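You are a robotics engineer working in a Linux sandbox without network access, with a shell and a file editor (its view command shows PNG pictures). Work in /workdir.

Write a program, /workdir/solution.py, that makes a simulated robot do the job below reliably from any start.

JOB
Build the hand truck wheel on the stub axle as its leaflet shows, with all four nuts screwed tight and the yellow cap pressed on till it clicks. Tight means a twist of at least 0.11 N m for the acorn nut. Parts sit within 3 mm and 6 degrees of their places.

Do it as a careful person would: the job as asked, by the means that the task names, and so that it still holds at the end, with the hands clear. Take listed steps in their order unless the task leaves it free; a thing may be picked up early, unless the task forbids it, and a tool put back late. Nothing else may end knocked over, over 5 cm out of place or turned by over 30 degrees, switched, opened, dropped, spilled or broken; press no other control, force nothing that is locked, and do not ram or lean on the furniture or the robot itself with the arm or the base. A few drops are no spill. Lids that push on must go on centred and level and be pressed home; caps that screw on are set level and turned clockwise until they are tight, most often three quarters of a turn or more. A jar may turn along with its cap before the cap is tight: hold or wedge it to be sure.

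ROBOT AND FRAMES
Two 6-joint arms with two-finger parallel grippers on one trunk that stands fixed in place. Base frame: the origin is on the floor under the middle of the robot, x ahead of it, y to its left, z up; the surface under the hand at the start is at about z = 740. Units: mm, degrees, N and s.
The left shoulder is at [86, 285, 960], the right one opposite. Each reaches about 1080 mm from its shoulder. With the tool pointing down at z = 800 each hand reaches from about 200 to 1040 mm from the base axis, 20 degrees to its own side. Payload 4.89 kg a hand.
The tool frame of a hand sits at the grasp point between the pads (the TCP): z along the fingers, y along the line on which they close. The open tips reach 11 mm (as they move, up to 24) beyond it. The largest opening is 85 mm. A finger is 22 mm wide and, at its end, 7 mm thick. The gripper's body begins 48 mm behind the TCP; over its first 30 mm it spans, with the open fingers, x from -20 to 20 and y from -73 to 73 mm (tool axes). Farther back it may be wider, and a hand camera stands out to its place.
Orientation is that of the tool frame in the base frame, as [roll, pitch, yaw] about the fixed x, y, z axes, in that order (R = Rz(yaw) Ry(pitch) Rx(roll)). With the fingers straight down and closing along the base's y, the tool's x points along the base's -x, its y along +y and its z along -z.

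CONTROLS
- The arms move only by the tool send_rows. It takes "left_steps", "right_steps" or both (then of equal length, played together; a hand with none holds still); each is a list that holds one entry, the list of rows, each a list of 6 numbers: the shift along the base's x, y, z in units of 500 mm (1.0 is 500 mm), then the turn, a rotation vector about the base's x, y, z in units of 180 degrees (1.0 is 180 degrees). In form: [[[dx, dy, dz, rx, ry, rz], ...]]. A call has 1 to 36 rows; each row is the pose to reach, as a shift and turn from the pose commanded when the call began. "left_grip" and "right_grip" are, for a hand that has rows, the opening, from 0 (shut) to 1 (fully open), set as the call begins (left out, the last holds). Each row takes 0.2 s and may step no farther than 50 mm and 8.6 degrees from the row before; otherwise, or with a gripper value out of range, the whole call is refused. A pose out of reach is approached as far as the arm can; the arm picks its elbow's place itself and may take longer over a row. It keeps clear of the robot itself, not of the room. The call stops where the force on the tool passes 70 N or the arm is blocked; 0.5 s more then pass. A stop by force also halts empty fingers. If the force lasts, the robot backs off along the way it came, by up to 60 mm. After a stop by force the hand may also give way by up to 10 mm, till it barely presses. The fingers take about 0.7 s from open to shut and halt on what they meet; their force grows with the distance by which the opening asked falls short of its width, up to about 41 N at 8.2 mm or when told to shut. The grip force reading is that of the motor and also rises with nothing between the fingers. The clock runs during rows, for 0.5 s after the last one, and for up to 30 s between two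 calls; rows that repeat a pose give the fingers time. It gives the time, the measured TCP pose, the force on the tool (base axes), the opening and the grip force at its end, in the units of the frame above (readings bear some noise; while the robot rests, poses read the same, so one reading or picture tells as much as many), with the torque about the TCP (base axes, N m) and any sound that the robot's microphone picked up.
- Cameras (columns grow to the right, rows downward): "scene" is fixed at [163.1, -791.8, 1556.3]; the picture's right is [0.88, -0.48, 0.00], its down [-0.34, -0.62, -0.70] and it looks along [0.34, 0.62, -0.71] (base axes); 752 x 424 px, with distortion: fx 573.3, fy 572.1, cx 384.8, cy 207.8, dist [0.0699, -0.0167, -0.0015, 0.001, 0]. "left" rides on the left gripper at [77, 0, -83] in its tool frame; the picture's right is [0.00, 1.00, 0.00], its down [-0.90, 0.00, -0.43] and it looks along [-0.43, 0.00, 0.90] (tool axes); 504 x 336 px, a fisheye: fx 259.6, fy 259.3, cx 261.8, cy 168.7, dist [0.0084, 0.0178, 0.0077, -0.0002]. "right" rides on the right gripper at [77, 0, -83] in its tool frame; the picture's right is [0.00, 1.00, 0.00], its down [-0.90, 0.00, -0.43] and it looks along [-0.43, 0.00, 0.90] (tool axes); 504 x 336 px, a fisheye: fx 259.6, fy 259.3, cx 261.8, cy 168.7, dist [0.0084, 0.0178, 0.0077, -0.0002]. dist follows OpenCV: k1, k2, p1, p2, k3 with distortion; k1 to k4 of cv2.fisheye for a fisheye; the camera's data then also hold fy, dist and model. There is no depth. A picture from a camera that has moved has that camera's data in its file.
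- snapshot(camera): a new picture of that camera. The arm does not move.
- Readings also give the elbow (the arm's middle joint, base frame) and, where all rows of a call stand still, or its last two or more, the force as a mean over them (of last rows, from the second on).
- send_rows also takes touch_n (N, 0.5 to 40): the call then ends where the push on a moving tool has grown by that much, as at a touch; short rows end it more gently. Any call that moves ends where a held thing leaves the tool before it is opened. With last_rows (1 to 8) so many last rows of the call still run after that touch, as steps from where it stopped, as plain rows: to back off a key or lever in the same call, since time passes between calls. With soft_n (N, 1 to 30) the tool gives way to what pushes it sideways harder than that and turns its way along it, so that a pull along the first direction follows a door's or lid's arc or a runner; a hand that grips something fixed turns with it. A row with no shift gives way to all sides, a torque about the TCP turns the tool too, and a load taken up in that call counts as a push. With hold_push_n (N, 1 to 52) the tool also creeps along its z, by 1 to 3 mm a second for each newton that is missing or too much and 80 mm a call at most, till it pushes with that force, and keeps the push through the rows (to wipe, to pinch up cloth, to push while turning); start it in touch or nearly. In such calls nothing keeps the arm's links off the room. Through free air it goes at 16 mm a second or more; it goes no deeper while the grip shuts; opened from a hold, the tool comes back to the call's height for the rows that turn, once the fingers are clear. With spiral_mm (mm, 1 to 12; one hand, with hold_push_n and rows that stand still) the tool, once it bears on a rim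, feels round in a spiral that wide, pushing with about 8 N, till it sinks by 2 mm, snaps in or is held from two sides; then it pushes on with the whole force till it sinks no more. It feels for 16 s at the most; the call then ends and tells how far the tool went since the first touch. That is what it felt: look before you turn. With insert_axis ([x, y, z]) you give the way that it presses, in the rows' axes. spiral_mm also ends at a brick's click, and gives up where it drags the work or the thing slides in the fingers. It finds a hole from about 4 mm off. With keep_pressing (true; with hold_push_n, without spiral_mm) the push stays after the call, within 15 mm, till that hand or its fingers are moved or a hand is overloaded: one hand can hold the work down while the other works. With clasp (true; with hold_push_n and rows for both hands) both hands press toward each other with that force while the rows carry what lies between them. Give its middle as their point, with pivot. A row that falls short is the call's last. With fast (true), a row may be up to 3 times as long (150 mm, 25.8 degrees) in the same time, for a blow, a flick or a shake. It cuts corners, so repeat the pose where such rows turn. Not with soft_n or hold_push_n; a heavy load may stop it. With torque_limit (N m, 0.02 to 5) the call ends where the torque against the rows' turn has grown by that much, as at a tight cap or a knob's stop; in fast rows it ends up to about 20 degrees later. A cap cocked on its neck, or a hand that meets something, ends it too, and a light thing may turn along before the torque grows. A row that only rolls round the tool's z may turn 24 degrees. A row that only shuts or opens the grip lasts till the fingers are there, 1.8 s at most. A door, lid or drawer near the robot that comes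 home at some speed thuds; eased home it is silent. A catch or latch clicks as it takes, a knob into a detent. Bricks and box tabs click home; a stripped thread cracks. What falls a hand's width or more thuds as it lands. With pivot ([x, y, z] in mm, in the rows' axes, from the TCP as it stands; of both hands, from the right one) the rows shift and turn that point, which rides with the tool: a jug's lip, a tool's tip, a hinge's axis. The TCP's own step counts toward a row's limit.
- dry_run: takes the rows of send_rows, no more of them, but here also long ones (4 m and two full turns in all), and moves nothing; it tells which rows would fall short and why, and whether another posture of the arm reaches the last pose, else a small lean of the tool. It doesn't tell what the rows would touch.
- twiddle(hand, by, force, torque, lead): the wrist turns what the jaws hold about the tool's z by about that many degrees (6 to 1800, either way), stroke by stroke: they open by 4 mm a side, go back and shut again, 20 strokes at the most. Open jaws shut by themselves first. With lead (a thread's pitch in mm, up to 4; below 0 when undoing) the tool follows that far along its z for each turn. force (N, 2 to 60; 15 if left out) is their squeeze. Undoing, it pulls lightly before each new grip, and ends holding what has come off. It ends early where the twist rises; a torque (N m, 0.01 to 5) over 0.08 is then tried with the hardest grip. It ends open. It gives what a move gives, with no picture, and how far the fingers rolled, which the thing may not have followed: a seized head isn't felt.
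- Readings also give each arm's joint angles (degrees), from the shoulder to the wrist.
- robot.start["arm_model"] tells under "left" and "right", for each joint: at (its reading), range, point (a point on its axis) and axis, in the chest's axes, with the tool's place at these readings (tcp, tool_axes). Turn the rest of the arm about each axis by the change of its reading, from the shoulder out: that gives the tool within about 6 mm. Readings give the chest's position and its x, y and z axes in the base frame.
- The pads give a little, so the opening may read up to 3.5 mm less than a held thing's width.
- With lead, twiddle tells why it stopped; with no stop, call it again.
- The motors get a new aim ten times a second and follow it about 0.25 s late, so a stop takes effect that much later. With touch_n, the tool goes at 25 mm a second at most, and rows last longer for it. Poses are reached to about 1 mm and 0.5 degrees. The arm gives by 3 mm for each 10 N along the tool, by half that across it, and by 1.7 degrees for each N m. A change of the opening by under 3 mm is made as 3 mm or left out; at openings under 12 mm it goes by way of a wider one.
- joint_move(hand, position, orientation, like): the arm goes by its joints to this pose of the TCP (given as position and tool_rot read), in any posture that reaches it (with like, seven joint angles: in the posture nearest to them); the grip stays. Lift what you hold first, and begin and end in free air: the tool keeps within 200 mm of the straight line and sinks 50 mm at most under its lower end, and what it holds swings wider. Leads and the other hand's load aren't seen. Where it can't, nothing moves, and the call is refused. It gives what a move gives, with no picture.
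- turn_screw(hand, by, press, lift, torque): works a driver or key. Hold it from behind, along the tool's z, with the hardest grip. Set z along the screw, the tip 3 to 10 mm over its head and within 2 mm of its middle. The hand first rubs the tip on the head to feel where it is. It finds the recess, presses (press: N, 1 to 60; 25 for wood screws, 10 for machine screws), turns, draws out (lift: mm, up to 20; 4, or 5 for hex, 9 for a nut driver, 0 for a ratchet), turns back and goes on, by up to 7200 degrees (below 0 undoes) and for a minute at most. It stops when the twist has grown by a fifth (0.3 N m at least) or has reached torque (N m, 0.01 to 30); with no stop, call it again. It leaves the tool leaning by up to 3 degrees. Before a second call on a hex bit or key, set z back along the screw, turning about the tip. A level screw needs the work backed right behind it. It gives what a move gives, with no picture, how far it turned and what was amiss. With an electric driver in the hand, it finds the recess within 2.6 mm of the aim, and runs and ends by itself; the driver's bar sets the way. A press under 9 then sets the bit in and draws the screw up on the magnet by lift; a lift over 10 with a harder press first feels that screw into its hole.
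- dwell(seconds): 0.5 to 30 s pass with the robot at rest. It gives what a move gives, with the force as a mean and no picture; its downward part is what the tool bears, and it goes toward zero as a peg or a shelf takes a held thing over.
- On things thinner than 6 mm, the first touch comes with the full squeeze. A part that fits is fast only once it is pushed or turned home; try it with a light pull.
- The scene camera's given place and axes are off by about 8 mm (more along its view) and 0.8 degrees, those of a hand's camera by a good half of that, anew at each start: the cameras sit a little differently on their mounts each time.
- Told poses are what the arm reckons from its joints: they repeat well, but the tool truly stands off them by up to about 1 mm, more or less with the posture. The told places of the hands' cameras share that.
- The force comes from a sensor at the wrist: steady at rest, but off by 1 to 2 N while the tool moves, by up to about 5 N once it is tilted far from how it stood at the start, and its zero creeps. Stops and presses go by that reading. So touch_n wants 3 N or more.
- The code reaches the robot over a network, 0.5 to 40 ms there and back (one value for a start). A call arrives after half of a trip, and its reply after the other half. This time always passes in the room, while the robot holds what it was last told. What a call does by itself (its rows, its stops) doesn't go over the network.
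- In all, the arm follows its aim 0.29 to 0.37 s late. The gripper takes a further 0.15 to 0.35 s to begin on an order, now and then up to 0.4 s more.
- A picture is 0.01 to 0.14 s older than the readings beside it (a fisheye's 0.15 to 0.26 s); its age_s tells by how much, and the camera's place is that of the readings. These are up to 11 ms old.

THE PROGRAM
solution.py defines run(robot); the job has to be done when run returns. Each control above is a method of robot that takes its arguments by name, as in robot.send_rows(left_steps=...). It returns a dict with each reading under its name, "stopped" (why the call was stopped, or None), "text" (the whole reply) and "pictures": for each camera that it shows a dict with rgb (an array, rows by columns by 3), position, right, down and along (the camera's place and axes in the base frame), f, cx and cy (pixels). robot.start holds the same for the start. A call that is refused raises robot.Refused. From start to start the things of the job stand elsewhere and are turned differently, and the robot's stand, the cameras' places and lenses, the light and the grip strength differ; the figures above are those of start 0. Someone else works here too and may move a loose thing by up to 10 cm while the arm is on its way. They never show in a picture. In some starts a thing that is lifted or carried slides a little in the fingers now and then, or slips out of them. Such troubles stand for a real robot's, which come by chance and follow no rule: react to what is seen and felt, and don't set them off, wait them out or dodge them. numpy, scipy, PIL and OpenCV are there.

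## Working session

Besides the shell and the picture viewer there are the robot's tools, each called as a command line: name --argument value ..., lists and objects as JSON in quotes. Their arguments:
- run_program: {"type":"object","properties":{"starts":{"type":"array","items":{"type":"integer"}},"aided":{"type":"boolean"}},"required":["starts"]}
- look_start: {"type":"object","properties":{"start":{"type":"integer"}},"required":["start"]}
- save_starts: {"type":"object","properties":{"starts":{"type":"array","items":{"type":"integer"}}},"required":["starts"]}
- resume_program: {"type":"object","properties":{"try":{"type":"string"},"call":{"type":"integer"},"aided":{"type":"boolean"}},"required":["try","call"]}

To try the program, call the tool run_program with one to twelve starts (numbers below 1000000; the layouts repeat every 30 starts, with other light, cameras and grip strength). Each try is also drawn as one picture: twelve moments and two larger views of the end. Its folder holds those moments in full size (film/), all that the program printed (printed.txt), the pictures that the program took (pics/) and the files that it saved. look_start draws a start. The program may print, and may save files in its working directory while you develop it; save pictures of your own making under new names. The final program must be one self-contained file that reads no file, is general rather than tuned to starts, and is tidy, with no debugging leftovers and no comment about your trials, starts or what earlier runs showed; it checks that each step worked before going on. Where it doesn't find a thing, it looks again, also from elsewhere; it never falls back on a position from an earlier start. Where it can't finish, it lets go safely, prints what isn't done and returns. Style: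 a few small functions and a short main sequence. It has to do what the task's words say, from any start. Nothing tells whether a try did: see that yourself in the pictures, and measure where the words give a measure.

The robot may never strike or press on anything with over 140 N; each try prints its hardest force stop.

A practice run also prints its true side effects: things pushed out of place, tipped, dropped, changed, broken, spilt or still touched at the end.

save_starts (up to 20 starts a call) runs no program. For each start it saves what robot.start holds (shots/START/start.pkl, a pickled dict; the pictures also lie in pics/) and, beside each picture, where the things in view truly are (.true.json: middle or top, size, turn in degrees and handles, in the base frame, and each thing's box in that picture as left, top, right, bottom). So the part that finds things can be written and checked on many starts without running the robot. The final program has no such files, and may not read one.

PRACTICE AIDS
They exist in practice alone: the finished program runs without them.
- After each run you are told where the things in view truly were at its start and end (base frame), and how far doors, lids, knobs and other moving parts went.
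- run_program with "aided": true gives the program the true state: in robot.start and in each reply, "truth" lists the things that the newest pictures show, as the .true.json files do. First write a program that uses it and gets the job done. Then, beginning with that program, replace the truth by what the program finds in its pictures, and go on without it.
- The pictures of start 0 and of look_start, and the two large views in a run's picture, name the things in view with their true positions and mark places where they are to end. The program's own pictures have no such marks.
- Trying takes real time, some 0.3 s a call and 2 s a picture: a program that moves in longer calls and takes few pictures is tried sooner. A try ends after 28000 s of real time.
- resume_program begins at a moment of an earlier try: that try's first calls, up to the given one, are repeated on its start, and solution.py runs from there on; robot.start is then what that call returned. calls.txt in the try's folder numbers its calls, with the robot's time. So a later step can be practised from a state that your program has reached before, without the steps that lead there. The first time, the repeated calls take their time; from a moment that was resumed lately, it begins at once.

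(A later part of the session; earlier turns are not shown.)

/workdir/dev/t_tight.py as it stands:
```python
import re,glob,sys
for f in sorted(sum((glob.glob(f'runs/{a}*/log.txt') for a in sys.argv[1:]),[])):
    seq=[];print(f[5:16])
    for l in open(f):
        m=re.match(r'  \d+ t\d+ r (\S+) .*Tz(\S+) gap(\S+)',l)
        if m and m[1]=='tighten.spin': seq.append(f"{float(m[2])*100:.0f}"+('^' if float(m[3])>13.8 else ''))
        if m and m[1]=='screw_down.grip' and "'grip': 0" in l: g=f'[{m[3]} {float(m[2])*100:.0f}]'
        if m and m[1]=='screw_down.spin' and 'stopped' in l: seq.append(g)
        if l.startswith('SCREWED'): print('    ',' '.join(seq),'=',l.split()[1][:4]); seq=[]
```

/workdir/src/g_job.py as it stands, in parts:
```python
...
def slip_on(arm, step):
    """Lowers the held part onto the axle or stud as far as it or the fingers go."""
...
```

```bash
cd /workdir; python3 dev/t_tight.py 021 | cut -c1-200; for s in 30 31 34 35 36 39 40 42 55 56 57 58; do echo -n "$s: "; grep " WHEEL" runs/021_start$s/log.txt | tail -5 | sed -E 's/.*yaw (\S+) .*, (\S+)\)$/\1(\2)/' | tr '\n' ' '; echo; done; f=runs/021_start42/log.txt; n=$(grep -n "binds" $f | head -1 | cut -d: -f1); sed -n "$((n-22)),$((n+12))p" $f | cut -c1-180
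```

```text
021_start30
     [13.3 3] 5 6 5 12 14 16 17 17 20 25 11 3 = 2179
     [13.3 4] 6 10 16 16 20 19 24 11 2 = 2178
     [13.3 4] 6 5 9 13 14 19 21 23 12 -2 = 2180
     [13.3 5] 7 10 18 16 20 22 24 11 3 = 2176
021_start31
     [13.2 -3] -1 1 10 6 13 12 12 15 16 7 3 -6 = 2177
     [13.2 -2] 1 2 6 5 7 9 14 11 18 15 6 2 = 2183
     [13.2 -1] 0 2 5 8 9 12 16 18 5 -5 = 2177
     [13.2 -2] 3 3 6 8 13 13 19 3 -3 = 2180
021_start34
     [13.2 1] 5 3 10 8 15 17 17 18 8 4 = 2174
     [13.2 3] 4 9 15 15 18 20 20 25 10 7 = 2181
     [13.2 0] 5 4 5 10 11 15 17 19 20 8 -1 = 2181
     [13.2 2] 7 6 8 9 16 19 19 21 18 19 18 18^ 10^ 7 = 2186
021_start35
     [13.2 0] 3 8 12 9 16 16 21 11 -1 = 2178
     [12.8 -1] 3 4 9 6 12 12 14 21 21 8 2 = 2194
     [13.2 -1] 2 3 4 5 11 12 14 16 18 6 -3 = 2182
     [12.8 -3] 0 0 1 -1 [12.8 0] 2 5 12 12 13 15 18 1 = 2180
021_start36
     [12.8 -3] 2 3 3 7 8 13 13 14 14 13^ 8 6 0 = 2178
     [13.2 -1] -1 6 7 13 16 18 16 10 5 -4 = 2176
     [13.2 -2] 4 4 6 9 11 15 12 14 15 14^ 7^ 8 6 -1 = 2177
     [13.2 1] 2 7 7 13 14 16 15 14^ 7 9 4 = 2178
021_start39
     [13.2 0] 3 1 2 2 [13.2 2] 4 7 8 15 15 17 17 18 15^ 8^ 10 9 0 = 2176
     [12.8 -1] 5 4 9 8 10 15 15 19 20 14 11 7 -2 = 2175
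     [13.2 0] 3 5 4 5 4 2 4 2 4 2 4 3 2 2 [12.8 -1] 3 4 7 5 14 15 16 18 18 11 6 -1 = 2179
     [13.2 2] 7 7 12 13 17 14 13 16^ 9 9 1 = 2179
021_start40
     [13.2 1] 6 7 10 10 15 16 23 4 = 2178
     [13.2 -1] 4 6 11 10 14 16 21 6 1 = 2175
     [13.2 -1] 2 3 6 8 9 12 16 17 16 20 7 -4 = 2195
     [13.2 -1] 4 6 11 13 14 15 23 7 -6 = 2179
021_start42
     [12.7 1] 9 8 14 16 18 17 5 = 2179
     [12.7 -3] 6 12 12 13 -2 [12.7 0] 6 6 11 13 16 15 17 24 6 = 2180
     [12.7 1] 7 7 7 13 18 18 19 11 -2 = 2178
     [13.1 3] 6 12 15 17 19 20 4 = 2178
021_start55
     [13.3 -1] 5 6 13 14 14 16 18 22 8 1 = 2176
     [12.7 1] 4 5 7 11 11 12 15 18 16 25 12 1 = 2184
     [13.3 0] 3 8 9 12 17 18 22 3 = 2180
     [13.3 1] 4 8 12 14 14 18 18 9 -2 = 2177
021_start56
     [12.8 -1] 2 4 7 6 13 15 17 23 7 -5 = 2177
     [13.2 -3] 3 7 11 10 13 15 15 10 -2 = 2179
     [12.8 -2] 1 7 7 12 12 13 17 0 = 2180
     [12.8 -3] 1 3 0 7 4 12 12 15 15 15 7 -4 = 2179
021_start57
     [13.3 -1] 1 4 9 10 13 13 14 20 8 2 = 2176
     [13.3 -1] 0 6 12 12 15 14 20 8 6 -1 = 2176
     [13.3 -1] -1 4 9 11 14 12 14 21 11 4 -4 = 2177
     [12.7 -2] 1 3 2 7 10 14 14 20 8 0 = 2182
021_start58
     [12.8 -2] 5 4 4 8 11 16 16 16 22 6 -5 = 2179
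     [13.1 -1] 5 6 7 13 14 16 17 17 10 -5 = 2177
     [12.8 2] 5 7 13 14 17 21 27 9 2 = 2180
     [13.1 1] 6 8 13 13 17 18 26 7 -2 = 2177
30: -0.6(0.0) 1.5(1.0) -3.3(-4.0) -3.7(-3.0) 2.1(3.0) 
31: -1.1(-1.0) -1.5(-1.0) -5.7(-6.0) -3.0(-2.0) 0.8(0.0) 
34: -0.7(0.0) -0.2(0.0) -3.7(-4.0) -5.4(-5.0) -7.7(-6.0) 
35: -0.6(-1.0) -2.0(-2.0) -1.2(-2.0) -5.3(-4.0) 3.0(1.0) 
36: -0.3(0.0) -2.7(-2.0) -2.9(-2.0) -0.9(-1.0) -1.3(-1.0) 
39: -0.6(-1.0) 1.4(1.0) -2.4(-3.0) -4.3(-4.0) -2.9(-3.0) 
40: -0.8(-1.0) -1.9(-2.0) -2.3(-2.0) -2.9(-2.0) -1.2(-1.0) 
42: -2.1(-2.0) 3.5(3.0) 1.0(1.0) -0.7(-1.0) -1.5(0.0) 
55: -0.5(0.0) 1.7(2.0) -6.1(-6.0) -1.6(-1.0) 0.9(1.0) 
56: 0.2(0.0) -1.2(-1.0) -2.7(-3.0) -4.7(-4.0) -0.3(0.0) 
57: -1.0(-1.0) 0.1(0.0) -2.0(-2.0) -0.2(1.0) -3.4(-3.0) 
58: 0.2(0.0) -3.8(-3.0) -3.0(-3.0) -3.7(-2.0) -0.4(0.0) 
  382 t578 r take.lower 7 {'touch_n': 6} p[606.8 174.9 767.1] F[ 0.4 -0.4  1.5] Tz0.01 gap32.5 q[38, 56, 62, 118, 90, 101]   
  383 t579 r take.grip 1 {'grip': 0} p[606.8 174.9 767. ] F[ 0.3 -0.6  1. ] Tz0.01 gap12.7 q[38, 56, 62, 118, 90, 101]   
  385 t584 r go.travel 19  p[ 538.9 -226.7  880. ] F[-0.2 -0.3  0.4] Tz0.0 gap12.7 q[7, 13, 117, 130, 90, 97]   
 FIT aim #386 moved [ 0.38  0.27 -0.3 ] turned [1.72 0.26 0.  ] len 0 sharp 0 nut c[ 539.33 -226.69  864.2 ] tilt 2.0 yaw -89.9 dir 97 | err [ 0.33 -0.69  0.2 ] true tilt 1 yaw -18
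 FIT match #386 moved [-0.17  0.69  0.  ] turned [0.   0.   0.58] len 195 sharp 2.28 (array([ 565.77, -199.23,  773.  ]), np.float64(-2.1), ([565.0, -199.0, 799.0], 88.0))
 WHEEL #386 True [ 565.77 -199.23  740.  ] yaw -2.1 ([565.0, -199.0, 799.0], -2.0)
  387 t585 r mount.aim 1  p[ 537.7 -224.8  879.8] F[ 0.  -0.4  0.7] Tz0.01 gap12.7 q[8, 14, 116, 130, 92, 100]   
  388 t588 r slip_on.lower 14 {'touch_n': 7} p[ 537.3 -225.2  850.1] F[-0.1 -0.6  0.3] Tz0.0 gap12.7 q[8, 16, 118, 135, 92, 100] stopped in row 12 (right hand): the force on the to
  389 t605 r mount.slip_on 1 {'hold_push_n': 10, 'spiral_mm': 4} p[ 538.1 -229.8  842.6] F[10.7 13.3  4.8] Tz-0.02 gap12.7 q[6, 17, 120, 138, 90, 100]   
   SPIRAL ['the right tool went since the first touch: [0.6, -4.6, -1.6]', 'chest position: [0.1, 0.3, 960.1]', 'chest axes: [[1.0, 0.0, -0.0002], [0.0, 1.0, -0.0004], [0.0002, 0.0
  390 t608 r screw_down.grip 1 {'grip': 21} p[ 538.3 -229.5  842.9] F[-0.3  0.2  0.3] Tz0.0 gap21.3 q[7, 17, 120, 138, 90, 100]   
  391 t609 r screw_down.screw_down 1  p[ 533.7 -230.1  842.3] F[ 1.3 -0.1  0.7] Tz0.0 gap21.3 q[7, 16, 120, 137, 91, 100]   
  392 t612 r screw_down.spin 11  p[ 534.4 -229.2  842.6] F[3.7 1.4 0.1] Tz-0.06 gap21.7 q[6, 16, 120, 138, 90, -140]   
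  393 t613 r screw_down.grip 1 {'grip': 0} p[ 537.2 -226.8  842.5] F[10.8  9.8  0.2] Tz-0.03 gap12.7 q[7, 16, 120, 138, 89, -140]   
  394 t617 r screw_down.spin 13 {'torque_limit': 0.08} p[ 537.3 -225.9  842.1] F[ 3.  -0.9  0.2] Tz-0.06 gap12.7 q[7, 17, 120, 138, 90, 67] stopped in row 10 (right hand): the torq
  395 t618 r tighten.spin 1  p[ 536.8 -225.7  842. ] F[1.3 2.4 0.9] Tz0.06 gap12.7 q[7, 17, 120, 138, 90, 69]   
  396 t619 r tighten.spin 1  p[ 536.4 -225.2  842. ] F[1.5 4.2 0.6] Tz0.12 gap12.7 q[7, 17, 120, 138, 90, 71]   
  397 t620 r tighten.spin 1  p[ 536.6 -225.2  842. ] F[1.7 4.1 0.1] Tz0.12 gap12.7 q[7, 17, 120, 138, 90, 74]   
  398 t620 r tighten.spin 1  p[ 536.2 -224.4  842.1] F[1.3 3.5 0.7] Tz0.13 gap12.7 q[7, 17, 120, 138, 90, 76]   
  399 t621 r tighten.spin 1  p[ 537.2 -225.5  842.1] F[1.7 2.6 0.4] Tz-0.02 gap12.7 q[7, 17, 120, 138, 90, 74]   
 TWIST 1.000 idle -0.060
  400 t622 r mount.grip 1 {'grip': 22} p[ 536.1 -226.2  842.4] F[-0.4 -0.7  2.1] Tz0.0 gap22.0 q[7, 17, 120, 138, 90, 74]   
!!! the nut binds before it is down
  402 t623 r go.travel 1  p[ 536.  -226.1  862.7] F[-0.7 -0.1  0.6] Tz-0.02 gap22.0 q[7, 14, 119, 135, 90, 74]   
  403 t625 r go.travel 6 {'fast': True, 'grip': 85} p[ 537.5 -225.3  882.7] F[-0.3 -0.5  0.8] Tz0.0 gap84.7 q[7, 13, 116, 129, 90, 99]   
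 FIT match #404 moved [ 0.35 -0.41  0.  ] turned [0.   0.   0.23] len 145 sharp 2.26 (array([ 566.29, -200.32,  773.  ]), np.float64(3.5), ([565.0, -201.0, 799.0], 3.0))
 WHEEL #404 True [ 566.29 -200.32  740.  ] yaw 3.5 ([565.0, -201.0, 799.0], 3.0)
 FIT is_on #404 moved [1.01 0.09 7.97] turned [ 0.96 -0.57  0.02] len 220 sharp 1.86 nut c[ 542.01 -228.89  828.97] tilt 1.1 yaw 3.5 dir 59 | err [2.01 0.11 0.97] true tilt 0 yaw -
  406 t629 r go.travel 10 {'fast': True, 'grip': 25} p[ 540.7 -228.9  869.3] F[ 0.  -0.5  1.1] Tz0.01 gap25.3 q[7, 14, 117, 132, 90, 3]   
  407 t631 r has_fallen_on.lower 7 {'touch_n': 6} p[ 540.9 -229.   844.4] F[ 0.1 -0.4  1.3] Tz0.01 gap25.3 q[7, 17, 118, 136, 90, 3]   
  408 t632 r has_fallen_on.grip 1 {'grip': 0} p[ 540.9 -229.   844.3] F[ 0.2 -0.3  1.2] Tz0.02 gap12.7 q[7, 17, 118, 136, 90, 3]   
  409 t634 r screw_down.grip 1 {'grip': 21} p[ 540.9 -229.   844.4] F[-0.2 -0.6  1.1] Tz0.01 gap21.3 q[7, 17, 118, 136, 90, 3]   
  410 t634 r screw_down.screw_down 1  p[ 540.7 -228.9  845.1] F[-0.1 -0.7  0.9] Tz0.01 gap21.3 q[7, 17, 118, 136, 90, 3]   
  411 t636 r screw_down.spin 6  p[ 540.7 -228.9  845.1] F[ 0.3 -0.5  1. ] Tz0.0 gap21.3 q[6, 17, 118, 135, 90, -117]   
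  412 t638 r screw_down.grip 1 {'grip': 0} p[ 540.6 -229.   845.1] F[-0.3 -0.6  0.7] Tz0.01 gap12.7 q[6, 17, 118, 135, 90, -117]   
```

```bash
cd /workdir; grep -B3 -A1 "spiral_mm" runs/0{18,20,21}_*/log.txt | grep -v -E "mount.aim|WHEEL|FIT match" | sed -E 's/runs.//; s/.log.txt//; s/q\[.*\]( stopped in row [0-9]+ .right hand.:)?//; s/, .chest position.*//' | cut -c1-210; echo; grep -c "slip_on.lower" runs/021_*/log.txt | awk -F: '{s+=$2} END {print s}'
```

```text
018_start54- FIT aim #77 moved [-0.08  0.25  1.26] turned [ 0.84 -0.04 -0.  ] len 280 sharp 1.20 collar c[ 564.88 -198.57  861.36] tilt 0.8 yaw 90.4 dir 94 | err [-0.12  1.43  1.36] true tilt 0 yaw -129.0
018_start54-  79 t88 r slip_on.lower 24 {'touch_n': 7} p[ 565.  -197.9  861.5] F[-1.3  0.1 -0.8] Tz0.02 gap25.6  the force on the tool changed by as much as   
018_start54:  80 t111 r mount.slip_on 1 {'hold_push_n': 10, 'spiral_mm': 4} p[ 564.  -198.6  788.4] F[-7.5 -3.  11.6] Tz-0.11 gap25.6    
018_start54-   SPIRAL ['the right tool went since the first touch: [-1.0, -0.1, 0.1]'
--
018_start54- FIT aim #97 moved [-0.01  0.06  0.92] turned [ 0.79 -0.02 -0.  ] len 268 sharp 1.08 collar c[ 565.05 -198.08  861.62] tilt 1.0 yaw 89.9 dir 95 | err [-0.95  1.92  0.62] true tilt 0 yaw -69.0
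018_start54-  99 t137 r slip_on.lower 23 {'touch_n': 7} p[ 564.9 -197.7  861.5] F[-0.1  0.7 -0.6] Tz0.01 gap24.0  the force on the tool changed by as much as   
018_start54:  100 t148 r mount.slip_on 1 {'hold_push_n': 10, 'spiral_mm': 4} p[ 564.5 -197.6  788.3] F[ 1.7 -0.1  1.2] Tz0.03 gap24.0  it sank and bears again, or is held from two  
018_start54-   SPIRAL ['chest position: [-0.2, -0.1, 960.0]', 'chest axes: [[1.0, 0.0001, 0.0], [-0.0001, 1.0, 0.0], [0.0, 0.0, 1.0]]', 'stopped in row 1 (right hand): it sank and bears again, or is held from t
--
018_start54- FIT aim #117 moved [-0.01  0.64  1.01] turned [ 0.46 -0.    0.  ] len 279 sharp 1.11 collar c[ 564.82 -197.79  861.91] tilt 0.3 yaw 89.9 dir 69 | err [-0.18  1.21  0.91] true tilt 0 yaw 52.0
018_start54-  119 t174 r slip_on.lower 22 {'touch_n': 7} p[ 564.9 -198.2  861.7] F[-0.6  0.1 -0.2] Tz0.0 gap25.6  the force on the tool changed by as much as   
018_start54:  120 t184 r mount.slip_on 1 {'hold_push_n': 10, 'spiral_mm': 4} p[ 564.  -198.9  788.4] F[1.3 0.9 0.8] Tz0.01 gap25.6  it sank and bears again, or is held from two  
018_start54-   SPIRAL ['chest position: [-0.2, -0.1, 960.0]', 'chest axes: [[1.0, 0.0, 0.0], [0.0, 1.0, 0.0], [0.0, 0.0, 1.0]]', 'stopped in row 1 (right hand): it sank and bears again, or is held from two side
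--
018_start54- FIT aim #156 moved [ 0.49 -0.59  0.63] turned [-0.04 -0.06  0.  ] len 308 sharp 1.62 washer c[ 565.72 -199.02  855.04] tilt 0.2 yaw -90.0 dir -40 | err [-0.28  0.98  0.04] true tilt 1 yaw -90.0
018_start54-  158 t238 r slip_on.lower 22 {'touch_n': 7} p[ 565.  -197.6  854.1] F[-0.3  1.   0. ] Tz-0.01 gap31.9  the force on the tool changed by as much as   
018_start54:  159 t248 r mount.slip_on 1 {'hold_push_n': 10, 'spiral_mm': 4} p[ 564.6 -198.8  789.7] F[0.5 1.6 1. ] Tz0.02 gap31.9  it sank and bears again, or is held from two  
018_start54-   SPIRAL ['chest position: [-0.2, 0.0, 960.0]', 'chest axes: [[1.0, -0.0001, 0.0], [0.0001, 1.0, -0.0001], [0.0, 0.0001, 1.0]]', 'stopped in row 1 (right hand): it sank and bears again, or is held 
--
018_start54- FIT aim #708 moved [-0.24  0.13 -0.25] turned [-1.07  0.    0.  ] len 306 sharp 1.80 washer c[ 564.43 -197.88  853.97] tilt 1.2 yaw 89.9 dir -95 | err [-0.57  2.12 -0.03] true tilt 3 yaw 5.0
018_start54-  710 t1145 r slip_on.lower 12 {'touch_n': 7} p[ 565.2 -198.4  855.9] F[-1.9  2.9 -2.2] Tz0.0 gap31.6  the force on the tool changed by as much as   
018_start54:  711 t1163 r mount.slip_on 1 {'hold_push_n': 10, 'spiral_mm': 4} p[ 564.5 -200.4  842.3] F[ 0.3 -1.4  5. ] Tz0.0 gap29.5    
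018_start54-   SPIRAL ['the right tool went since the first touch: [-0.3, -2.1, 0.1]'
--
018_start54- FIT aim #728 moved [0.08 0.71 1.42] turned [0.26 0.01 0.  ] len 134 sharp 1.95 cap c[ 565.23 -197.22  865.12] tilt 0.4 yaw 88.6 dir 62 | err [-0.77  1.78  1.12] true tilt 0 yaw 41.0
018_start54-  730 t1186 r slip_on.lower 12 {'touch_n': 7} p[ 565.1 -198.6  859.5] F[-0.6  1.  -1.3] Tz0.01 gap30.0  the force on the tool changed by as much as   
018_start54:  731 t1193 r mount.slip_on 1 {'hold_push_n': 10, 'spiral_mm': 4} p[ 564.2 -198.9  850.4] F[1.6 1.6 0.6] Tz0.01 gap30.0  it sank and bears again, or is held from two  
018_start54-   SPIRAL ['chest position: [-0.2, -0.1, 960.0]', 'chest axes: [[1.0, 0.0, 0.0], [0.0, 1.0, 0.0], [0.0, 0.0, 1.0]]', 'stopped in row 1 (right hand): it sank and bears again, or is held from two side
--
018_start59-  640 t959 r slip_on.lower 15 {'touch_n': 7} p[ 640.9 -177.   850.4] F[ 0.  -0.4  2.8] Tz0.03 gap12.7  the force on the tool changed by as much as  
018_start59:  641 t963 r mount.slip_on 1 {'hold_push_n': 10, 'spiral_mm': 4} p[ 642.  -179.4  841.7] F[-1.5  0.4  2.6] Tz0.03 gap12.7  it sank and bears again, or is held from two  
018_start59-   SPIRAL ['chest position: [-0.0, 0.2, 959.8]', 'chest axes: [[1.0, 0.0, 0.0001], [0.0, 1.0, -0.0001], [-0.0001, 0.0001, 1.0]]', 'stopped in row 1 (right hand): it sank and bears again, or is held 
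--
018_start59- FIT aim #851 moved [ 0.16  0.   -0.8 ] turned [0.36 0.03 0.  ] len 124 sharp 2.09 cap c[ 614.6  -149.47  863.04] tilt 0.4 yaw -92.7 dir 79 | err [-0.4   0.53  8.04] true tilt 179 yaw 14.0
018_start59-  853 t1232 r slip_on.lower 12 {'touch_n': 7} p[ 614.3 -149.6  872.4] F[ 0.  -0.1  1.8] Tz0.04 gap28.8  the force on the tool changed by as much as   
018_start59:  854 t1249 r mount.slip_on 1 {'hold_push_n': 10, 'spiral_mm': 4} p[ 614.  -149.4  872.2] F[-1.3 -3.2  9.7] Tz0.03 gap28.8    
018_start59-   SPIRAL ['the right tool went since the first touch: [-0.3, 0.1, 0.0]'
--
020_start37- FIT aim #74 moved [0.54 0.01 1.06] turned [0.18 0.21 0.  ] len 274 sharp 1.80 collar c[ 616.6  -149.51  862.06] tilt 0.6 yaw 90.1 dir 131 | err [0.6  0.49 1.06] true tilt 0 yaw 92.0
020_start37-  76 t84 r slip_on.lower 24 {'touch_n': 7} p[ 615.3 -149.9  861.3] F[-0.1  0.3 -0.3] Tz0.0 gap26.0  the force on the tool changed by as much as   
020_start37:  77 t96 r mount.slip_on 1 {'hold_push_n': 10, 'spiral_mm': 4} p[ 614.8 -149.6  789.1] F[0.3 0.2 1.1] Tz0.0 gap26.0  it sank and bears again, or is held from two  
020_start37-   SPIRAL ['chest position: [-0.1, 0.1, 959.9]', 'chest axes: [[1.0, 0.0, 0.0], [0.0, 1.0, 0.0], [0.0, 0.0, 1.0]]', 'stopped in row 1 (right hand): it sank and bears again, or is held from two sides
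--
020_start37- FIT aim #632 moved [0.13 0.64 1.92] turned [ 0.57  0.01 -0.  ] len 122 sharp 2.41 cap c[ 615.56 -149.42  865.52] tilt 0.8 yaw 88.5 dir 111 | err [0.56 0.58 1.52] true tilt 1 yaw -21.0
020_start37-  634 t1004 r slip_on.lower 12 {'touch_n': 7} p[ 615.8 -150.2  860.1] F[-1.1  0.3  0.7] Tz0.03 gap28.4  the force on the tool changed by as much as   
020_start37:  635 t1007 r mount.slip_on 1 {'hold_push_n': 10, 'spiral_mm': 4} p[ 615.3 -150.   849. ] F[-0.2  0.1  0.6] Tz0.02 gap28.0  it sank and bears again, or is held from two snap 
020_start37-   SPIRAL ['chest axes: [[1.0, 0.0, 0.0], [0.0, 1.0, 0.0], [0.0, 0.0, 1.0]]', 'heard: snap', 'stopped in row 1 (right hand): it sank and bears again, or is held from two sides; the commanded pose is
--
020_start43- FIT aim #253 moved [-0.14  0.37  1.05] turned [-0.21  0.02 -1.66] len 2080 sharp 1.93 rim c[ 566.53 -149.14  860.15] tilt 0.4 yaw 177.4 dir -61 | err [0.53 0.86 1.15] true tilt 0 yaw 88.0
020_start43-  255 t321 r slip_on.lower 15 {'touch_n': 7} p[ 566.3 -149.9  835.2] F[-0.5 -0.5  1.6] Tz0.02 gap48.3  the force on the tool changed by as much as  
020_start43:  256 t330 r mount.slip_on 1 {'hold_push_n': 10, 'spiral_mm': 4} p[ 565.1 -148.   832.5] F[ 1.4 -1.9  1.4] Tz0.02 gap48.3  it sank and bears again, or is held from two  
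020_start43-   SPIRAL ['chest position: [-0.1, 0.0, 960.0]', 'chest axes: [[1.0, 0.0, 0.0], [0.0, 1.0, 0.0001], [0.0, -0.0001, 1.0]]', 'stopped in row 1 (right hand): it sank and bears again, or is held from tw
--
020_start43- FIT aim #705 moved [-0.3   0.32  2.5 ] turned [-0.04  1.04 -0.  ] len 131 sharp 2.34 cap c[ 565.25 -149.24  865.89] tilt 1.2 yaw 176.7 dir 177 | err [0.25 0.76 1.89] true tilt 0 yaw 83.0
020_start43-  707 t1047 r slip_on.lower 12 {'touch_n': 7} p[ 565.4 -149.7  860.2] F[ 0.7 -1.2 -0.3] Tz-0.02 gap30.1  the force on the tool changed by as much as   
020_start43:  708 t1054 r mount.slip_on 1 {'hold_push_n': 10, 'spiral_mm': 4} p[ 564.7 -149.7  850.4] F[1.5 0.  1. ] Tz0.0 gap30.1  it sank and bears again, or is held from two  
020_start43-   SPIRAL ['chest position: [-0.1, 0.2, 960.0]', 'chest axes: [[1.0, -0.0001, 0.0], [0.0001, 1.0, -0.0001], [0.0, 0.0001, 1.0]]', 'stopped in row 1 (right hand): it sank and bears again, or is held 
--
020_start44- FIT aim #901 moved [-0.13 -0.24  1.63] turned [ 0.1   0.44 -0.  ] len 137 sharp 2.12 cap c[565.74   0.37 865.43] tilt 0.9 yaw 177.5 dir 165 | err [-0.26  0.37  1.43] true tilt 0 yaw -46.0
020_start44-  903 t1265 r slip_on.lower 12 {'touch_n': 7} p[566.1   0.4 860.5] F[-0.3 -1.5  0. ] Tz-0.03 gap30.0  the force on the tool changed by as much as   
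020_start44:  904 t1267 r mount.slip_on 1 {'hold_push_n': 10, 'spiral_mm': 4} p[564.8   0.1 849.4] F[-0.2 -1.3  2.3] Tz-0.02 gap30.0  it sank and bears again, or is held from two snap 
020_start44-   SPIRAL ['chest axes: [[1.0, 0.0, 0.0], [0.0, 1.0, 0.0], [0.0, 0.0, 1.0]]', 'heard: snap', 'stopped in row 1 (right hand): it sank and bears again, or is held from two sides; the commanded pose is
--
020_start45- FIT aim #804 moved [0.06 0.4  1.8 ] turned [ 0.5  -0.03  0.  ] len 117 sharp 2.36 cap c[ 565.83 -148.96  865.7 ] tilt 0.4 yaw 85.9 dir 42 | err [0.83 1.04 1.7 ] true tilt 1 yaw 17.0
020_start45-  806 t1164 r slip_on.lower 12 {'touch_n': 7} p[ 565.7 -149.3  860.3] F[-1.6  0.5 -0.2] Tz0.03 gap28.0  the force on the tool changed by as much as   
020_start45:  807 t1170 r mount.slip_on 1 {'hold_push_n': 10, 'spiral_mm': 4} p[ 565.4 -149.   849.5] F[-2.1 -0.9  1.6] Tz0.02 gap28.0  it sank and bears again, or is held from two snap 
020_start45-   SPIRAL ['chest axes: [[1.0, 0.0, 0.0001], [0.0, 1.0, 0.0], [-0.0001, 0.0, 1.0]]', 'heard: snap', 'stopped in row 1 (right hand): it sank and bears again, or is held from two sides; the commanded 
--
020_start46- FIT aim #194 moved [-0.97  1.28 -0.42] turned [ 1.6  -0.17 -0.  ] len 908 sharp 1.99 bearing c[ 563.25 -148.87  857.67] tilt 1.6 yaw 90.2 dir 80 | err [-0.75  1.13 -0.33] true tilt 0 yaw -177.0
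020_start46-  196 t239 r slip_on.lower 13 {'touch_n': 7} p[ 565.6 -149.7  861.1] F[-1.1  1.  -0.1] Tz-0.02 gap34.5  the force on the tool changed by as much as   
020_start46:  197 t243 r mount.slip_on 1 {'hold_push_n': 10, 'spiral_mm': 4} p[ 565.4 -149.3  842.5] F[-0.5 -0.4  1.4] Tz-0.01 gap34.5  it sank and bears again, or is held from two  
020_start46-   SPIRAL ['chest position: [-0.1, 0.1, 960.1]', 'chest axes: [[1.0, 0.0, 0.0], [0.0, 1.0, 0.0], [0.0, 0.0, 1.0]]', 'stopped in row 1 (right hand): it sank and bears again, or is held from two sides
--
020_start49- FIT aim #223 moved [ 1.79 -1.91 -0.92] turned [-5.13  1.59  0.01] len 1022 sharp 1.29 tire c[ 568.16 -148.82  878.23] tilt 5.3 yaw -90.1 dir -106 | err [1.16 1.18 7.23] true tilt 2 yaw -147.0
020_start49-  225 t286 r slip_on.lower 22 {'touch_n': 7} p[ 638.  -153.1  846. ] F[-0.7 -0.6 -5.2] Tz0.02 gap44.0  the force on the tool changed by as much as  
020_start49:  226 t293 r mount.slip_on 1 {'hold_push_n': 10, 'spiral_mm': 4} p[ 643.3 -152.   833.1] F[ 0.5  0.2 -1.3] Tz-0.02 gap44.0  it sank and bears again, or is held from two  
020_start49-   SPIRAL ['chest position: [0.2, 0.2, 959.9]', 'chest axes: [[1.0, 0.0, 0.0], [0.0, 1.0, 0.0], [0.0, 0.0, 1.0]]', 'stopped in row 1 (right hand): it sank and bears again, or is held from two sides;
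--
020_start53- FIT aim #151 moved [ 0.38 -0.35 -0.56] turned [ 0.34 -1.67  0.  ] len 225 sharp 1.69 sleeve c[565.4  -50.69 864.04] tilt 1.9 yaw -179.8 dir 4 | err [-0.6  -0.69 -0.96] true tilt 0 yaw -157.0
020_start53-  153 t181 r slip_on.lower 13 {'touch_n': 7} p[565.8 -49.6 866. ] F[-1.   0.2 -0.2] Tz-0.01 gap21.3  the force on the tool changed by as much as   
020_start53:  154 t188 r mount.slip_on 1 {'hold_push_n': 10, 'spiral_mm': 4} p[564.6 -50.1 843.5] F[-0.5  1.1  1.1] Tz0.0 gap21.3  it sank and bears again, or is held from two  
020_start53-   SPIRAL ['chest position: [-0.1, 0.1, 959.9]', 'chest axes: [[1.0, -0.0001, 0.0], [0.0001, 1.0, -0.0001], [0.0, 0.0001, 1.0]]', 'stopped in row 1 (right hand): it sank and bears again, or is held 
--
021_start30- FIT aim #93 moved [0.29 1.81 2.49] turned [-0.45  0.19  0.  ] len 0 sharp 0 washer c[565.9  -97.08 856.84] tilt 0.5 yaw 90.0 dir -113 | err [-0.1   3.92 -2.16] true tilt 2 yaw -113.0
021_start30-  95 t107 r slip_on.lower 22 {'touch_n': 7} p[ 565.4 -101.2  852.8] F[ 1.  -0.7  0.2] Tz0.02 gap29.2  the force on the tool changed by as much as   
021_start30:  96 t114 r mount.slip_on 1 {'hold_push_n': 10, 'spiral_mm': 4} p[564.6 -98.  789.1] F[-0.2 -0.6  0.7] Tz0.03 gap29.2  it sank and bears again, or is held from two  
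021_start30-   SPIRAL ['chest position: [-0.1, 0.1, 959.9]', 'chest axes: [[1.0, 0.0, 0.0001], [0.0, 1.0, 0.0], [-0.0001, 0.0, 1.0]]', 'stopped in row 1 (right hand): it sank and bears again, or is held from tw
--
021_start30- FIT aim #625 moved [-0.03  0.33  1.66] turned [-0.11  0.33 -0.  ] len 0 sharp 0 cap c[565.61 -98.97 865.86] tilt 0.2 yaw -177.9 dir -97 | err [-0.39  1.03  1.86] true tilt 0 yaw -129.0
021_start30-  627 t958 r slip_on.lower 12 {'touch_n': 7} p[565.  -99.8 860.8] F[ 1.1 -0.7 -1.4] Tz0.01 gap30.0  the force on the tool changed by as much as   
021_start30:  628 t962 r mount.slip_on 1 {'hold_push_n': 10, 'spiral_mm': 4} p[564.6 -99.8 849.7] F[ 0.9 -0.7 -0.3] Tz0.03 gap30.0  it sank and bears again, or is held from two snap 
021_start30-   SPIRAL ['chest axes: [[1.0, 0.0, 0.0], [0.0, 1.0, 0.0], [0.0, 0.0, 1.0]]', 'heard: snap', 'stopped in row 1 (right hand): it sank and bears again, or is held from two sides; the commanded pose is
--
021_start31- FIT aim #111 moved [-0.77 -1.06 -0.74] turned [ 0.52  0.42 -0.  ] len 0 sharp 0 bearing c[613.99 -51.5  857.75] tilt 1.0 yaw 179.8 dir 127 | err [-2.01 -1.5  -0.25] true tilt 0 yaw 113.0
021_start31-  113 t136 r slip_on.lower 22 {'touch_n': 7} p[614.3 -49.9 848.5] F[-1.8 -0.6 -1.7] Tz0.0 gap34.4  the force on the tool changed by as much as  
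021_start31:  114 t153 r mount.slip_on 1 {'hold_push_n': 10, 'spiral_mm': 4} p[614.3 -50.6 798.5] F[-0.3  1.1 -0.5] Tz-0.02 gap34.0  it sank and bears again, or is held from two  
021_start31-   SPIRAL ['chest position: [0.0, 0.1, 960.0]', 'chest axes: [[1.0, -0.0001, 0.0], [0.0001, 1.0, -0.0001], [0.0, 0.0001, 1.0]]', 'stopped in row 1 (right hand): it sank and bears again, or is held f
--
021_start31- FIT aim #666 moved [ 0.13 -0.38  1.42] turned [ 0.11  0.48 -0.  ] len 0 sharp 0 cap c[615.07 -51.2  865.62] tilt 0.7 yaw -179.2 dir 171 | err [ 0.07 -0.2   1.62] true tilt 0 yaw -111.0
021_start31-  668 t1080 r slip_on.lower 12 {'touch_n': 7} p[614.6 -50.2 860.4] F[-1.4  0.1 -1.1] Tz-0.04 gap27.6  the force on the tool changed by as much as   
021_start31:  669 t1082 r mount.slip_on 1 {'hold_push_n': 10, 'spiral_mm': 4} p[614.3 -50.  849.9] F[-0.7 -0.9  1.1] Tz-0.03 gap27.6  it sank and bears again, or is held from two snap 
021_start31-   SPIRAL ['chest axes: [[1.0, 0.0, 0.0], [0.0, 1.0, 0.0], [0.0, 0.0, 1.0]]', 'heard: snap', 'stopped in row 1 (right hand): it sank and bears again, or is held from two sides; the commanded pose is
--
021_start35-  345 t482 r slip_on.lower 15 {'touch_n': 7} p[ 537.9 -122.6  850.6] F[-0.2  0.6  1.1] Tz0.0 gap13.2  the force on the tool changed by as much as  
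021_start35:  346 t486 r mount.slip_on 1 {'hold_push_n': 10, 'spiral_mm': 4} p[ 536.9 -124.7  843.5] F[0.5 0.6 1.8] Tz-0.01 gap13.2  it sank and bears again, or is held from two  
021_start35-   SPIRAL ['chest position: [0.1, 0.0, 960.1]', 'chest axes: [[1.0, 0.0, 0.0], [0.0, 1.0, 0.0], [0.0, 0.0, 1.0]]', 'stopped in row 1 (right hand): it sank and bears again, or is held from two sides;
--
021_start36- FIT aim #176 moved [-0.52  0.26 -0.47] turned [ 1.37 -0.1   0.01] len 0 sharp 0 bearing c[ 613.95 -149.37  858.03] tilt 1.4 yaw 89.8 dir 78 | err [-1.05  1.63  0.03] true tilt 0 yaw -74.0
021_start36-  178 t224 r slip_on.lower 13 {'touch_n': 7} p[ 615.  -148.6  860.4] F[-0.3  1.3 -1.1] Tz-0.03 gap33.6  the force on the tool changed by as much as  
021_start36:  179 t233 r mount.slip_on 1 {'hold_push_n': 10, 'spiral_mm': 4} p[ 614.  -148.5  841.8] F[1.4 0.5 0.5] Tz-0.01 gap33.6  it sank and bears again, or is held from two  
021_start36-   SPIRAL ['chest position: [-0.1, 0.1, 960.0]', 'chest axes: [[1.0, -0.0001, 0.0], [0.0001, 1.0, 0.0], [0.0, 0.0, 1.0]]', 'stopped in row 1 (right hand): it sank and bears again, or is held from tw
--
021_start40- FIT aim #74 moved [-0.14  0.14  0.38] turned [ 0.34 -0.13  0.  ] len 0 sharp 0 collar c[ 665.21 -100.21  861.38] tilt 0.5 yaw 90.2 dir 45 | err [ 0.21 -0.21  0.38] true tilt 0 yaw -174.0
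021_start40-  76 t84 r slip_on.lower 23 {'touch_n': 7} p[ 665.8 -100.5  862.9] F[-0.6  0.3 -0.5] Tz-0.02 gap25.7  the force on the tool changed by as much as   
021_start40:  77 t108 r mount.slip_on 1 {'hold_push_n': 10, 'spiral_mm': 4} p[ 664.5 -100.1  789.1] F[-2.7 -3.9  9.5] Tz0.05 gap25.7    
021_start40-   SPIRAL ['the right tool went since the first touch: [-0.9, 0.3, 0.1]'
--
021_start42- FIT aim #73 moved [0.57 0.01 0.56] turned [ 0.06  0.27 -0.  ] len 0 sharp 0 collar c[ 566.6  -199.43  861.06] tilt 0.3 yaw 90.2 dir -172 | err [0.6  0.57 0.06] true tilt 0 yaw -178.0
021_start42-  75 t83 r slip_on.lower 23 {'touch_n': 7} p[ 565.7 -199.5  862.3] F[-0.2  0.2  0.8] Tz-0.02 gap26.0  the force on the tool changed by as much as   
021_start42:  76 t96 r mount.slip_on 1 {'hold_push_n': 10, 'spiral_mm': 4} p[ 565.1 -199.9  788.7] F[-3.1  2.1  5.5] Tz0.0 gap26.0    
021_start42-   SPIRAL ["right joints allow a turn about the tool's z of: [250.0, -90.0]"
--
021_start42- FIT aim #113 moved [ 0.44  1.8  -0.33] turned [0.78 0.27 0.  ] len 0 sharp 0 bearing c[ 565.93 -197.96  857.97] tilt 1.1 yaw 89.9 dir 109 | err [-0.07  1.04 -0.03] true tilt 0 yaw 69.0
021_start42-  115 t144 r slip_on.lower 22 {'touch_n': 7} p[ 565.3 -200.5  861.1] F[-2.3  2.9 -0.9] Tz-0.01 gap34.0  the force on the tool changed by as much as   
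021_start42:  116 t158 r mount.slip_on 1 {'hold_push_n': 10, 'spiral_mm': 4} p[ 565.  -199.6  799.7] F[-1.5 -0.5  2.6] Tz0.02 gap34.0  it sank and bears again, or is held from two  
021_start42-   SPIRAL ['chest position: [-0.1, 0.0, 960.1]', 'chest axes: [[1.0, 0.0001, 0.0001], [-0.0001, 1.0, 0.0], [-0.0001, 0.0, 1.0]]', 'stopped in row 1 (right hand): it sank and bears again, or is held 
--
021_start42- FIT aim #200 moved [ 0.33 -0.22  0.92] turned [-0.01  0.13  0.  ] len 0 sharp 0 sleeve c[ 566.2  -200.72  865.92] tilt 0.3 yaw 89.9 dir -2 | err [0.2  0.28 0.92] true tilt 1 yaw 40.0
021_start42-  202 t269 r slip_on.lower 15 {'touch_n': 7} p[ 565.3 -199.1  866. ] F[-1.2 -0.2 -0.2] Tz0.0 gap22.8  the force on the tool changed by as much as   
021_start42:  203 t276 r mount.slip_on 1 {'hold_push_n': 10, 'spiral_mm': 4} p[ 565.3 -198.4  842.8] F[-0.2 -1.1  1.9] Tz0.01 gap22.8  it sank and bears again, or is held from two  
021_start42-   SPIRAL ['chest position: [-0.1, 0.0, 960.1]', 'chest axes: [[1.0, 0.0001, 0.0001], [-0.0001, 1.0, 0.0], [-0.0001, 0.0, 1.0]]', 'stopped in row 1 (right hand): it sank and bears again, or is held 
--
021_start42- FIT aim #220 moved [ 0.47  0.69 -2.82] turned [0.89 0.4  0.  ] len 0 sharp 0 bearing c[ 566.47 -199.42  855.78] tilt 1.2 yaw 89.5 dir 115 | err [ 0.47  1.58 -0.22] true tilt 0 yaw -136.0
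021_start42-  222 t301 r slip_on.lower 14 {'touch_n': 7} p[ 565.1 -199.1  863.9] F[-0.8  2.4 -1.4] Tz-0.01 gap33.6  the force on the tool changed by as much as   
021_start42:  223 t321 r mount.slip_on 1 {'hold_push_n': 10, 'spiral_mm': 4} p[ 565.5 -199.7  842.1] F[-9.4  5.8 10. ] Tz-0.02 gap33.6    
021_start42-   SPIRAL ['the right tool went since the first touch: [0.8, -0.1, -0.1]'
--
021_start42-  388 t588 r slip_on.lower 14 {'touch_n': 7} p[ 537.3 -225.2  850.1] F[-0.1 -0.6  0.3] Tz0.0 gap12.7  the force on the tool changed by as much as  
021_start42:  389 t605 r mount.slip_on 1 {'hold_push_n': 10, 'spiral_mm': 4} p[ 538.1 -229.8  842.6] F[10.7 13.3  4.8] Tz-0.02 gap12.7    
021_start42-   SPIRAL ['the right tool went since the first touch: [0.6, -4.6, -1.6]'
--
021_start42- FIT aim #692 moved [ 0.19 -0.4   2.04] turned [0.97 0.05 0.  ] len 0 sharp 0 cap c[ 566.62 -200.31  865.54] tilt 0.9 yaw 88.6 dir 87 | err [0.62 0.69 2.54] true tilt 0 yaw 22.0
021_start42-  694 t1110 r slip_on.lower 12 {'touch_n': 7} p[ 565.4 -198.7  860.1] F[-1.5  0.5  0.7] Tz-0.01 gap27.9  the force on the tool changed by as much as   
021_start42:  695 t1112 r mount.slip_on 1 {'hold_push_n': 10, 'spiral_mm': 4} p[ 564.8 -198.7  849.4] F[-0.1 -0.1  1.6] Tz0.01 gap27.6  it sank and bears again, or is held from two snap 
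021_start42-   SPIRAL ['chest axes: [[1.0, 0.0, 0.0], [0.0, 1.0, 0.0], [0.0, 0.0, 1.0]]', 'heard: snap', 'stopped in row 1 (right hand): it sank and bears again, or is held from two sides; the commanded pose is
--
021_start55- FIT aim #638 moved [-0.51  0.1   1.02] turned [-0.03 -0.06  0.  ] len 0 sharp 0 cap c[613.91   0.53 865.12] tilt 0.4 yaw -179.3 dir -63 | err [-1.09 -0.47  1.12] true tilt 1 yaw -54.0
021_start55-  640 t994 r slip_on.lower 12 {'touch_n': 7} p[614.4  -0.  860.1] F[-1.1 -1.1  0. ] Tz-0.01 gap29.6  the force on the tool changed by as much as   
021_start55:  641 t1001 r mount.slip_on 1 {'hold_push_n': 10, 'spiral_mm': 4} p[614.2  -1.2 851.1] F[0.2 0.3 1.2] Tz0.0 gap29.6  it sank and bears again, or is held from two  
021_start55-   SPIRAL ['chest position: [0.1, 0.1, 960.2]', 'chest axes: [[1.0, -0.0001, 0.0], [0.0001, 1.0, 0.0], [0.0, 0.0, 1.0]]', 'stopped in row 1 (right hand): it sank and bears again, or is held from two

168
```

```bash
cd /workdir; for s in 34 30 39 57; do f=runs/021_start$s/log.txt; n=$(grep -n "SCREWED" $f | tail -1 | cut -d: -f1); grep " WHEEL" $f | tail -2 | cut -c1-100; sed -n "$((n-5)),$((n+2))p" $f | cut -c1-130; done; f=runs/021_start31/log.txt; n=$(grep -n "missed the washer" $f | tail -1 | cut -d: -f1); sed -n "$((n-9)),$((n+12))p" $f | cut -c1-190
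```

```text
 WHEEL #558 True [ 614.56 -198.84  740.  ] yaw -5.4 ([614.0, -199.0, 799.0], -5.0)
 WHEEL #638 True [ 615.41 -198.66  740.  ] yaw -7.7 ([616.0, -200.0, 799.0], -6.0)
  613 t982 r tighten.spin 1  p[ 637.1 -229.3  845.1] F[-3.8 -2.6  0.5] Tz0.18 gap13.7 q[6, 27, 102, 129, 92, -50]   
  614 t983 r tighten.spin 1  p[ 637.2 -229.4  845. ] F[-4.1 -2.2  0.6] Tz0.18 gap13.9 q[6, 27, 102, 129, 92, -48]   
  615 t984 r tighten.spin 1  p[ 638.  -228.7  845. ] F[-3.3 -1.1  0. ] Tz0.1 gap13.9 q[6, 27, 102, 129, 92, -50]   
  616 t985 r tighten.spin 1  p[ 637.9 -228.6  845. ] F[-2.1  0.4 -0.3] Tz0.07 gap13.7 q[6, 27, 102, 129, 92, -52]   
 TWIST 1.000 idle 0.028
SCREWED 2186.6111577447246
  617 t987 r mount.straighten 5  p[ 641.2 -226.3  844.9] F[-5.6 -1.  -0.1] Tz0.16 gap13.7 q[6, 28, 101, 129, 92, -60]   
  618 t989 r mount.grip 1 {'grip': 22} p[ 641.2 -226.4  845. ] F[-1.3  0.6 -0.3] Tz0.03 gap22.8 q[6, 28, 101, 129, 92, -60]   
 WHEEL #528 True [564.94 -98.56 740.  ] yaw -3.7 ([564.0, -100.0, 799.0], -3.0)
 WHEEL #613 True [565.09 -98.76 740.  ] yaw 2.1 ([565.0, -99.0, 799.0], 3.0)
  588 t912 r tighten.spin 1  p[ 588.8 -128.7  845. ] F[ 0.  -4.5 -0.4] Tz0.22 gap13.3 q[15, 26, 104, 131, 88, -112]   
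  589 t912 r tighten.spin 1  p[ 588.9 -128.8  844.9] F[-2.8 -5.6 -0.2] Tz0.24 gap13.3 q[15, 26, 104, 131, 88, -109]   
  590 t913 r tighten.spin 1  p[ 589.6 -127.8  845.1] F[ 0.6 -2.8 -1. ] Tz0.11 gap13.3 q[15, 26, 104, 131, 88, -112]   
  591 t914 r tighten.spin 1  p[ 590.3 -127.   845.2] F[ 2.4 -0.9 -1.6] Tz0.03 gap13.3 q[15, 26, 104, 131, 88, -114]   
 TWIST 1.000 idle 0.030
SCREWED 2176.900836219874
  592 t915 r mount.straighten 4  p[ 592.4 -124.5  845.1] F[ 2.2 -0.3 -0.7] Tz0.0 gap13.3 q[16, 27, 104, 131, 88, -119]   
  593 t916 r mount.grip 1 {'grip': 22} p[ 592.4 -124.5  845. ] F[ 1.4 -0.7 -0.8] Tz0.01 gap22.0 q[16, 27, 104, 131, 88, -119]   
 WHEEL #538 True [714.66 -97.82 740.  ] yaw -4.3 ([714.0, -99.0, 799.0], -4.0)
 WHEEL #615 True [716.41 -97.88 740.  ] yaw -2.9 ([716.0, -100.0, 799.0], -3.0)
  590 t908 r tighten.spin 1  p[ 738.9 -127.4  844.8] F[-0.7 -3.   0. ] Tz0.16 gap14.0 q[13, 42, 78, 120, 89, -47]   
  591 t909 r tighten.spin 1  p[ 739.1 -126.9  844.9] F[-0.7 -1.9  0.2] Tz0.09 gap13.5 q[13, 42, 78, 120, 89, -49]   
  592 t909 r tighten.spin 1  p[ 739.  -126.9  845.1] F[-0.7 -0.8  0. ] Tz0.09 gap13.5 q[13, 42, 78, 120, 89, -51]   
  593 t910 r tighten.spin 1  p[ 738.8 -126.9  845. ] F[ 0.4  0.2 -0.1] Tz0.01 gap13.2 q[13, 42, 78, 120, 89, -54]   
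 TWIST 1.000 idle -0.004
SCREWED 2179.434856174571
  594 t912 r mount.straighten 5  p[ 742.  -124.   844.9] F[-0.3 -0.8  0.1] Tz0.04 gap13.2 q[13, 42, 77, 119, 89, -60]   
  595 t913 r mount.grip 1 {'grip': 22} p[ 742.3 -123.4  845.1] F[ 0.6 -0.1 -0.1] Tz-0.01 gap22.5 q[13, 42, 77, 119, 89, -60]   
 WHEEL #618 True [562.98 -48.88 740.  ] yaw -0.2 ([564.0, -50.0, 799.0], 1.0)
 WHEEL #694 True [563.8  -48.37 740.  ] yaw -3.4 ([565.0, -49.0, 799.0], -3.0)
  669 t1008 r tighten.spin 1  p[589.3 -77.3 844.3] F[-2.8 -3.4 -0.6] Tz0.14 gap13.3 q[20, 30, 98, 126, 89, -75]   
  670 t1009 r tighten.spin 1  p[589.  -77.5 844.3] F[-4.1 -4.7 -0.2] Tz0.2 gap13.3 q[20, 30, 98, 126, 90, -73]   
  671 t1010 r tighten.spin 1  p[589.8 -77.  844.3] F[-2.1 -2.5 -0.4] Tz0.08 gap13.3 q[20, 30, 98, 126, 89, -75]   
  672 t1011 r tighten.spin 1  p[589.5 -76.3 844.5] F[ 0.  -0.8 -0.4] Tz0.0 gap13.3 q[21, 30, 98, 126, 90, -77]   
 TWIST 1.000 idle -0.038
SCREWED 2182.474277541651
  673 t1012 r mount.straighten 3  p[590.5 -75.5 844.3] F[-0.9 -1.1 -0.5] Tz0.02 gap13.3 q[21, 30, 97, 126, 90, -79]   
  674 t1013 r mount.grip 1 {'grip': 22} p[591.  -74.9 844.6] F[-0.1  0.2 -0.6] Tz-0.04 gap22.3 q[21, 30, 97, 126, 90, -79]   
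  626 t1026 r go.travel 10 {'fast': True, 'grip': 85} p[ 784.8 -293.2  826.9] F[-0.8 -0.4  0. ] Tz-0.04 gap85.2 q[-1, 43, 79, 121, 90, -46]   
  628 t1028 r look_at.spin 4  p[ 785.  -293.   826.9] F[-0.8 -0.8 -0.5] Tz-0.02 gap85.2 q[-1, 43, 79, 122, 90, -136]   
 MEASURE #629 merit 29.4 sharp 2.34 washer c[ 779.56 -292.81  755.41] tilt 0.0 yaw -0.0 dir -180 | err [-0.44 -0.81  0.41] true tilt 0 yaw -90.0
 MEASURE #629 merit 12.3 sharp 1.16 nut c[ 784.41 -284.23  752.27] tilt 0.0 yaw 3.4 dir -180 | err [ 142.41 -207.23  -68.73] true tilt 0 yaw -137.0
TAKE washer [ 779.56 -292.81  755.41] aside=False
  631 t1031 r go.travel 5 {'fast': True, 'grip': 51} p[ 780.1 -292.9  800. ] F[-0.7 -0.9  0. ] Tz-0.03 gap51.2 q[-1, 44, 81, 125, 90, -136]   
  632 t1033 r take.lower 7 {'touch_n': 6} p[ 779.6 -292.8  775.3] F[-1.  -0.5  0.1] Tz-0.03 gap51.2 q[-1, 46, 81, 128, 90, -136]   
  633 t1034 r take.grip 1 {'grip': 0} p[ 780.5 -292.8  780.8] F[-0.6 -0.4  1.1] Tz-0.02 gap0.0 q[-1, 46, 81, 127, 90, -136] stopped in row 1 (right hand): the held thing left the tool; the c
  634 t1036 r take.grip 1 {'grip': 51} p[ 780.6 -292.7  780.3] F[-1.1 -0.8  0.2] Tz-0.05 gap51.2 q[-1, 46, 81, 127, 90, -136]   
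!!! the fingers missed the washer
EXAMINE washer [ 779.56 -292.81  755.41] 0.00 for washer
  636 t1037 r go.travel 1  p[ 780.4 -292.7  804.9] F[-0.9 -0.6 -0.3] Tz-0.04 gap51.2 q[-1, 44, 80, 124, 90, -136]   
  637 t1040 r go.travel 6 {'fast': True, 'grip': 85} p[ 779.  -293.3  831.6] F[-0.6  0.1 -0.4] Tz-0.04 gap85.2 q[-1, 42, 80, 122, 90, -136]   
  639 t1041 r look_at.spin 4  p[ 779.1 -293.3  831.7] F[-0.8 -1.7 -0.4] Tz-0.05 gap85.2 q[-1, 42, 80, 121, 90, -46]   
 MEASURE #640 merit 28.3 sharp 2.28 washer c[ 783.57 -290.48  755.29] tilt 0.0 yaw 0.0 dir -180 | err [-0.43 -0.48  0.29] true tilt 0 yaw -82.0
 MEASURE #640 merit 12.9 sharp 1.16 nut c[ 794.15 -277.76  748.68] tilt 96.7 yaw -70.3 dir -132 | err [ 152.15 -200.76  -72.32] true tilt 0 yaw -137.0
TAKE washer [ 783.57 -290.48  755.29] aside=False
  642 t1045 r go.travel 6 {'fast': True, 'grip': 51} p[ 784.2 -290.2  799.4] F[-0.3 -0.5 -0.3] Tz-0.01 gap51.2 q[0, 45, 79, 124, 90, -75]   
  643 t1047 r take.lower 7 {'touch_n': 6} p[ 783.8 -290.7  774.6] F[-1.2 -0.8  0. ] Tz-0.02 gap51.2 q[0, 47, 80, 127, 90, -75]   
  644 t1049 r take.grip 1 {'grip': 0} p[ 783.8 -290.7  774.6] F[-1.  -0.8  0. ] Tz-0.02 gap29.6 q[0, 47, 80, 127, 90, -75]   
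  646 t1053 r go.travel 15  p[614.9 -50.6 874. ] F[-0.5 -0.7  0.4] Tz-0.04 gap29.6 q[22, 31, 91, 122, 90, -68]   
 FIT aim #647 moved [-0.33  0.11  0.75] turned [ 1.72 -0.03 -0.01] len 0 sharp 0 washer c[614.5  -50.5  855.45] tilt 1.8 yaw 89.9 dir 95 | err [-0.5  -0.5   0.45] true tilt 0 yaw -67.0
```

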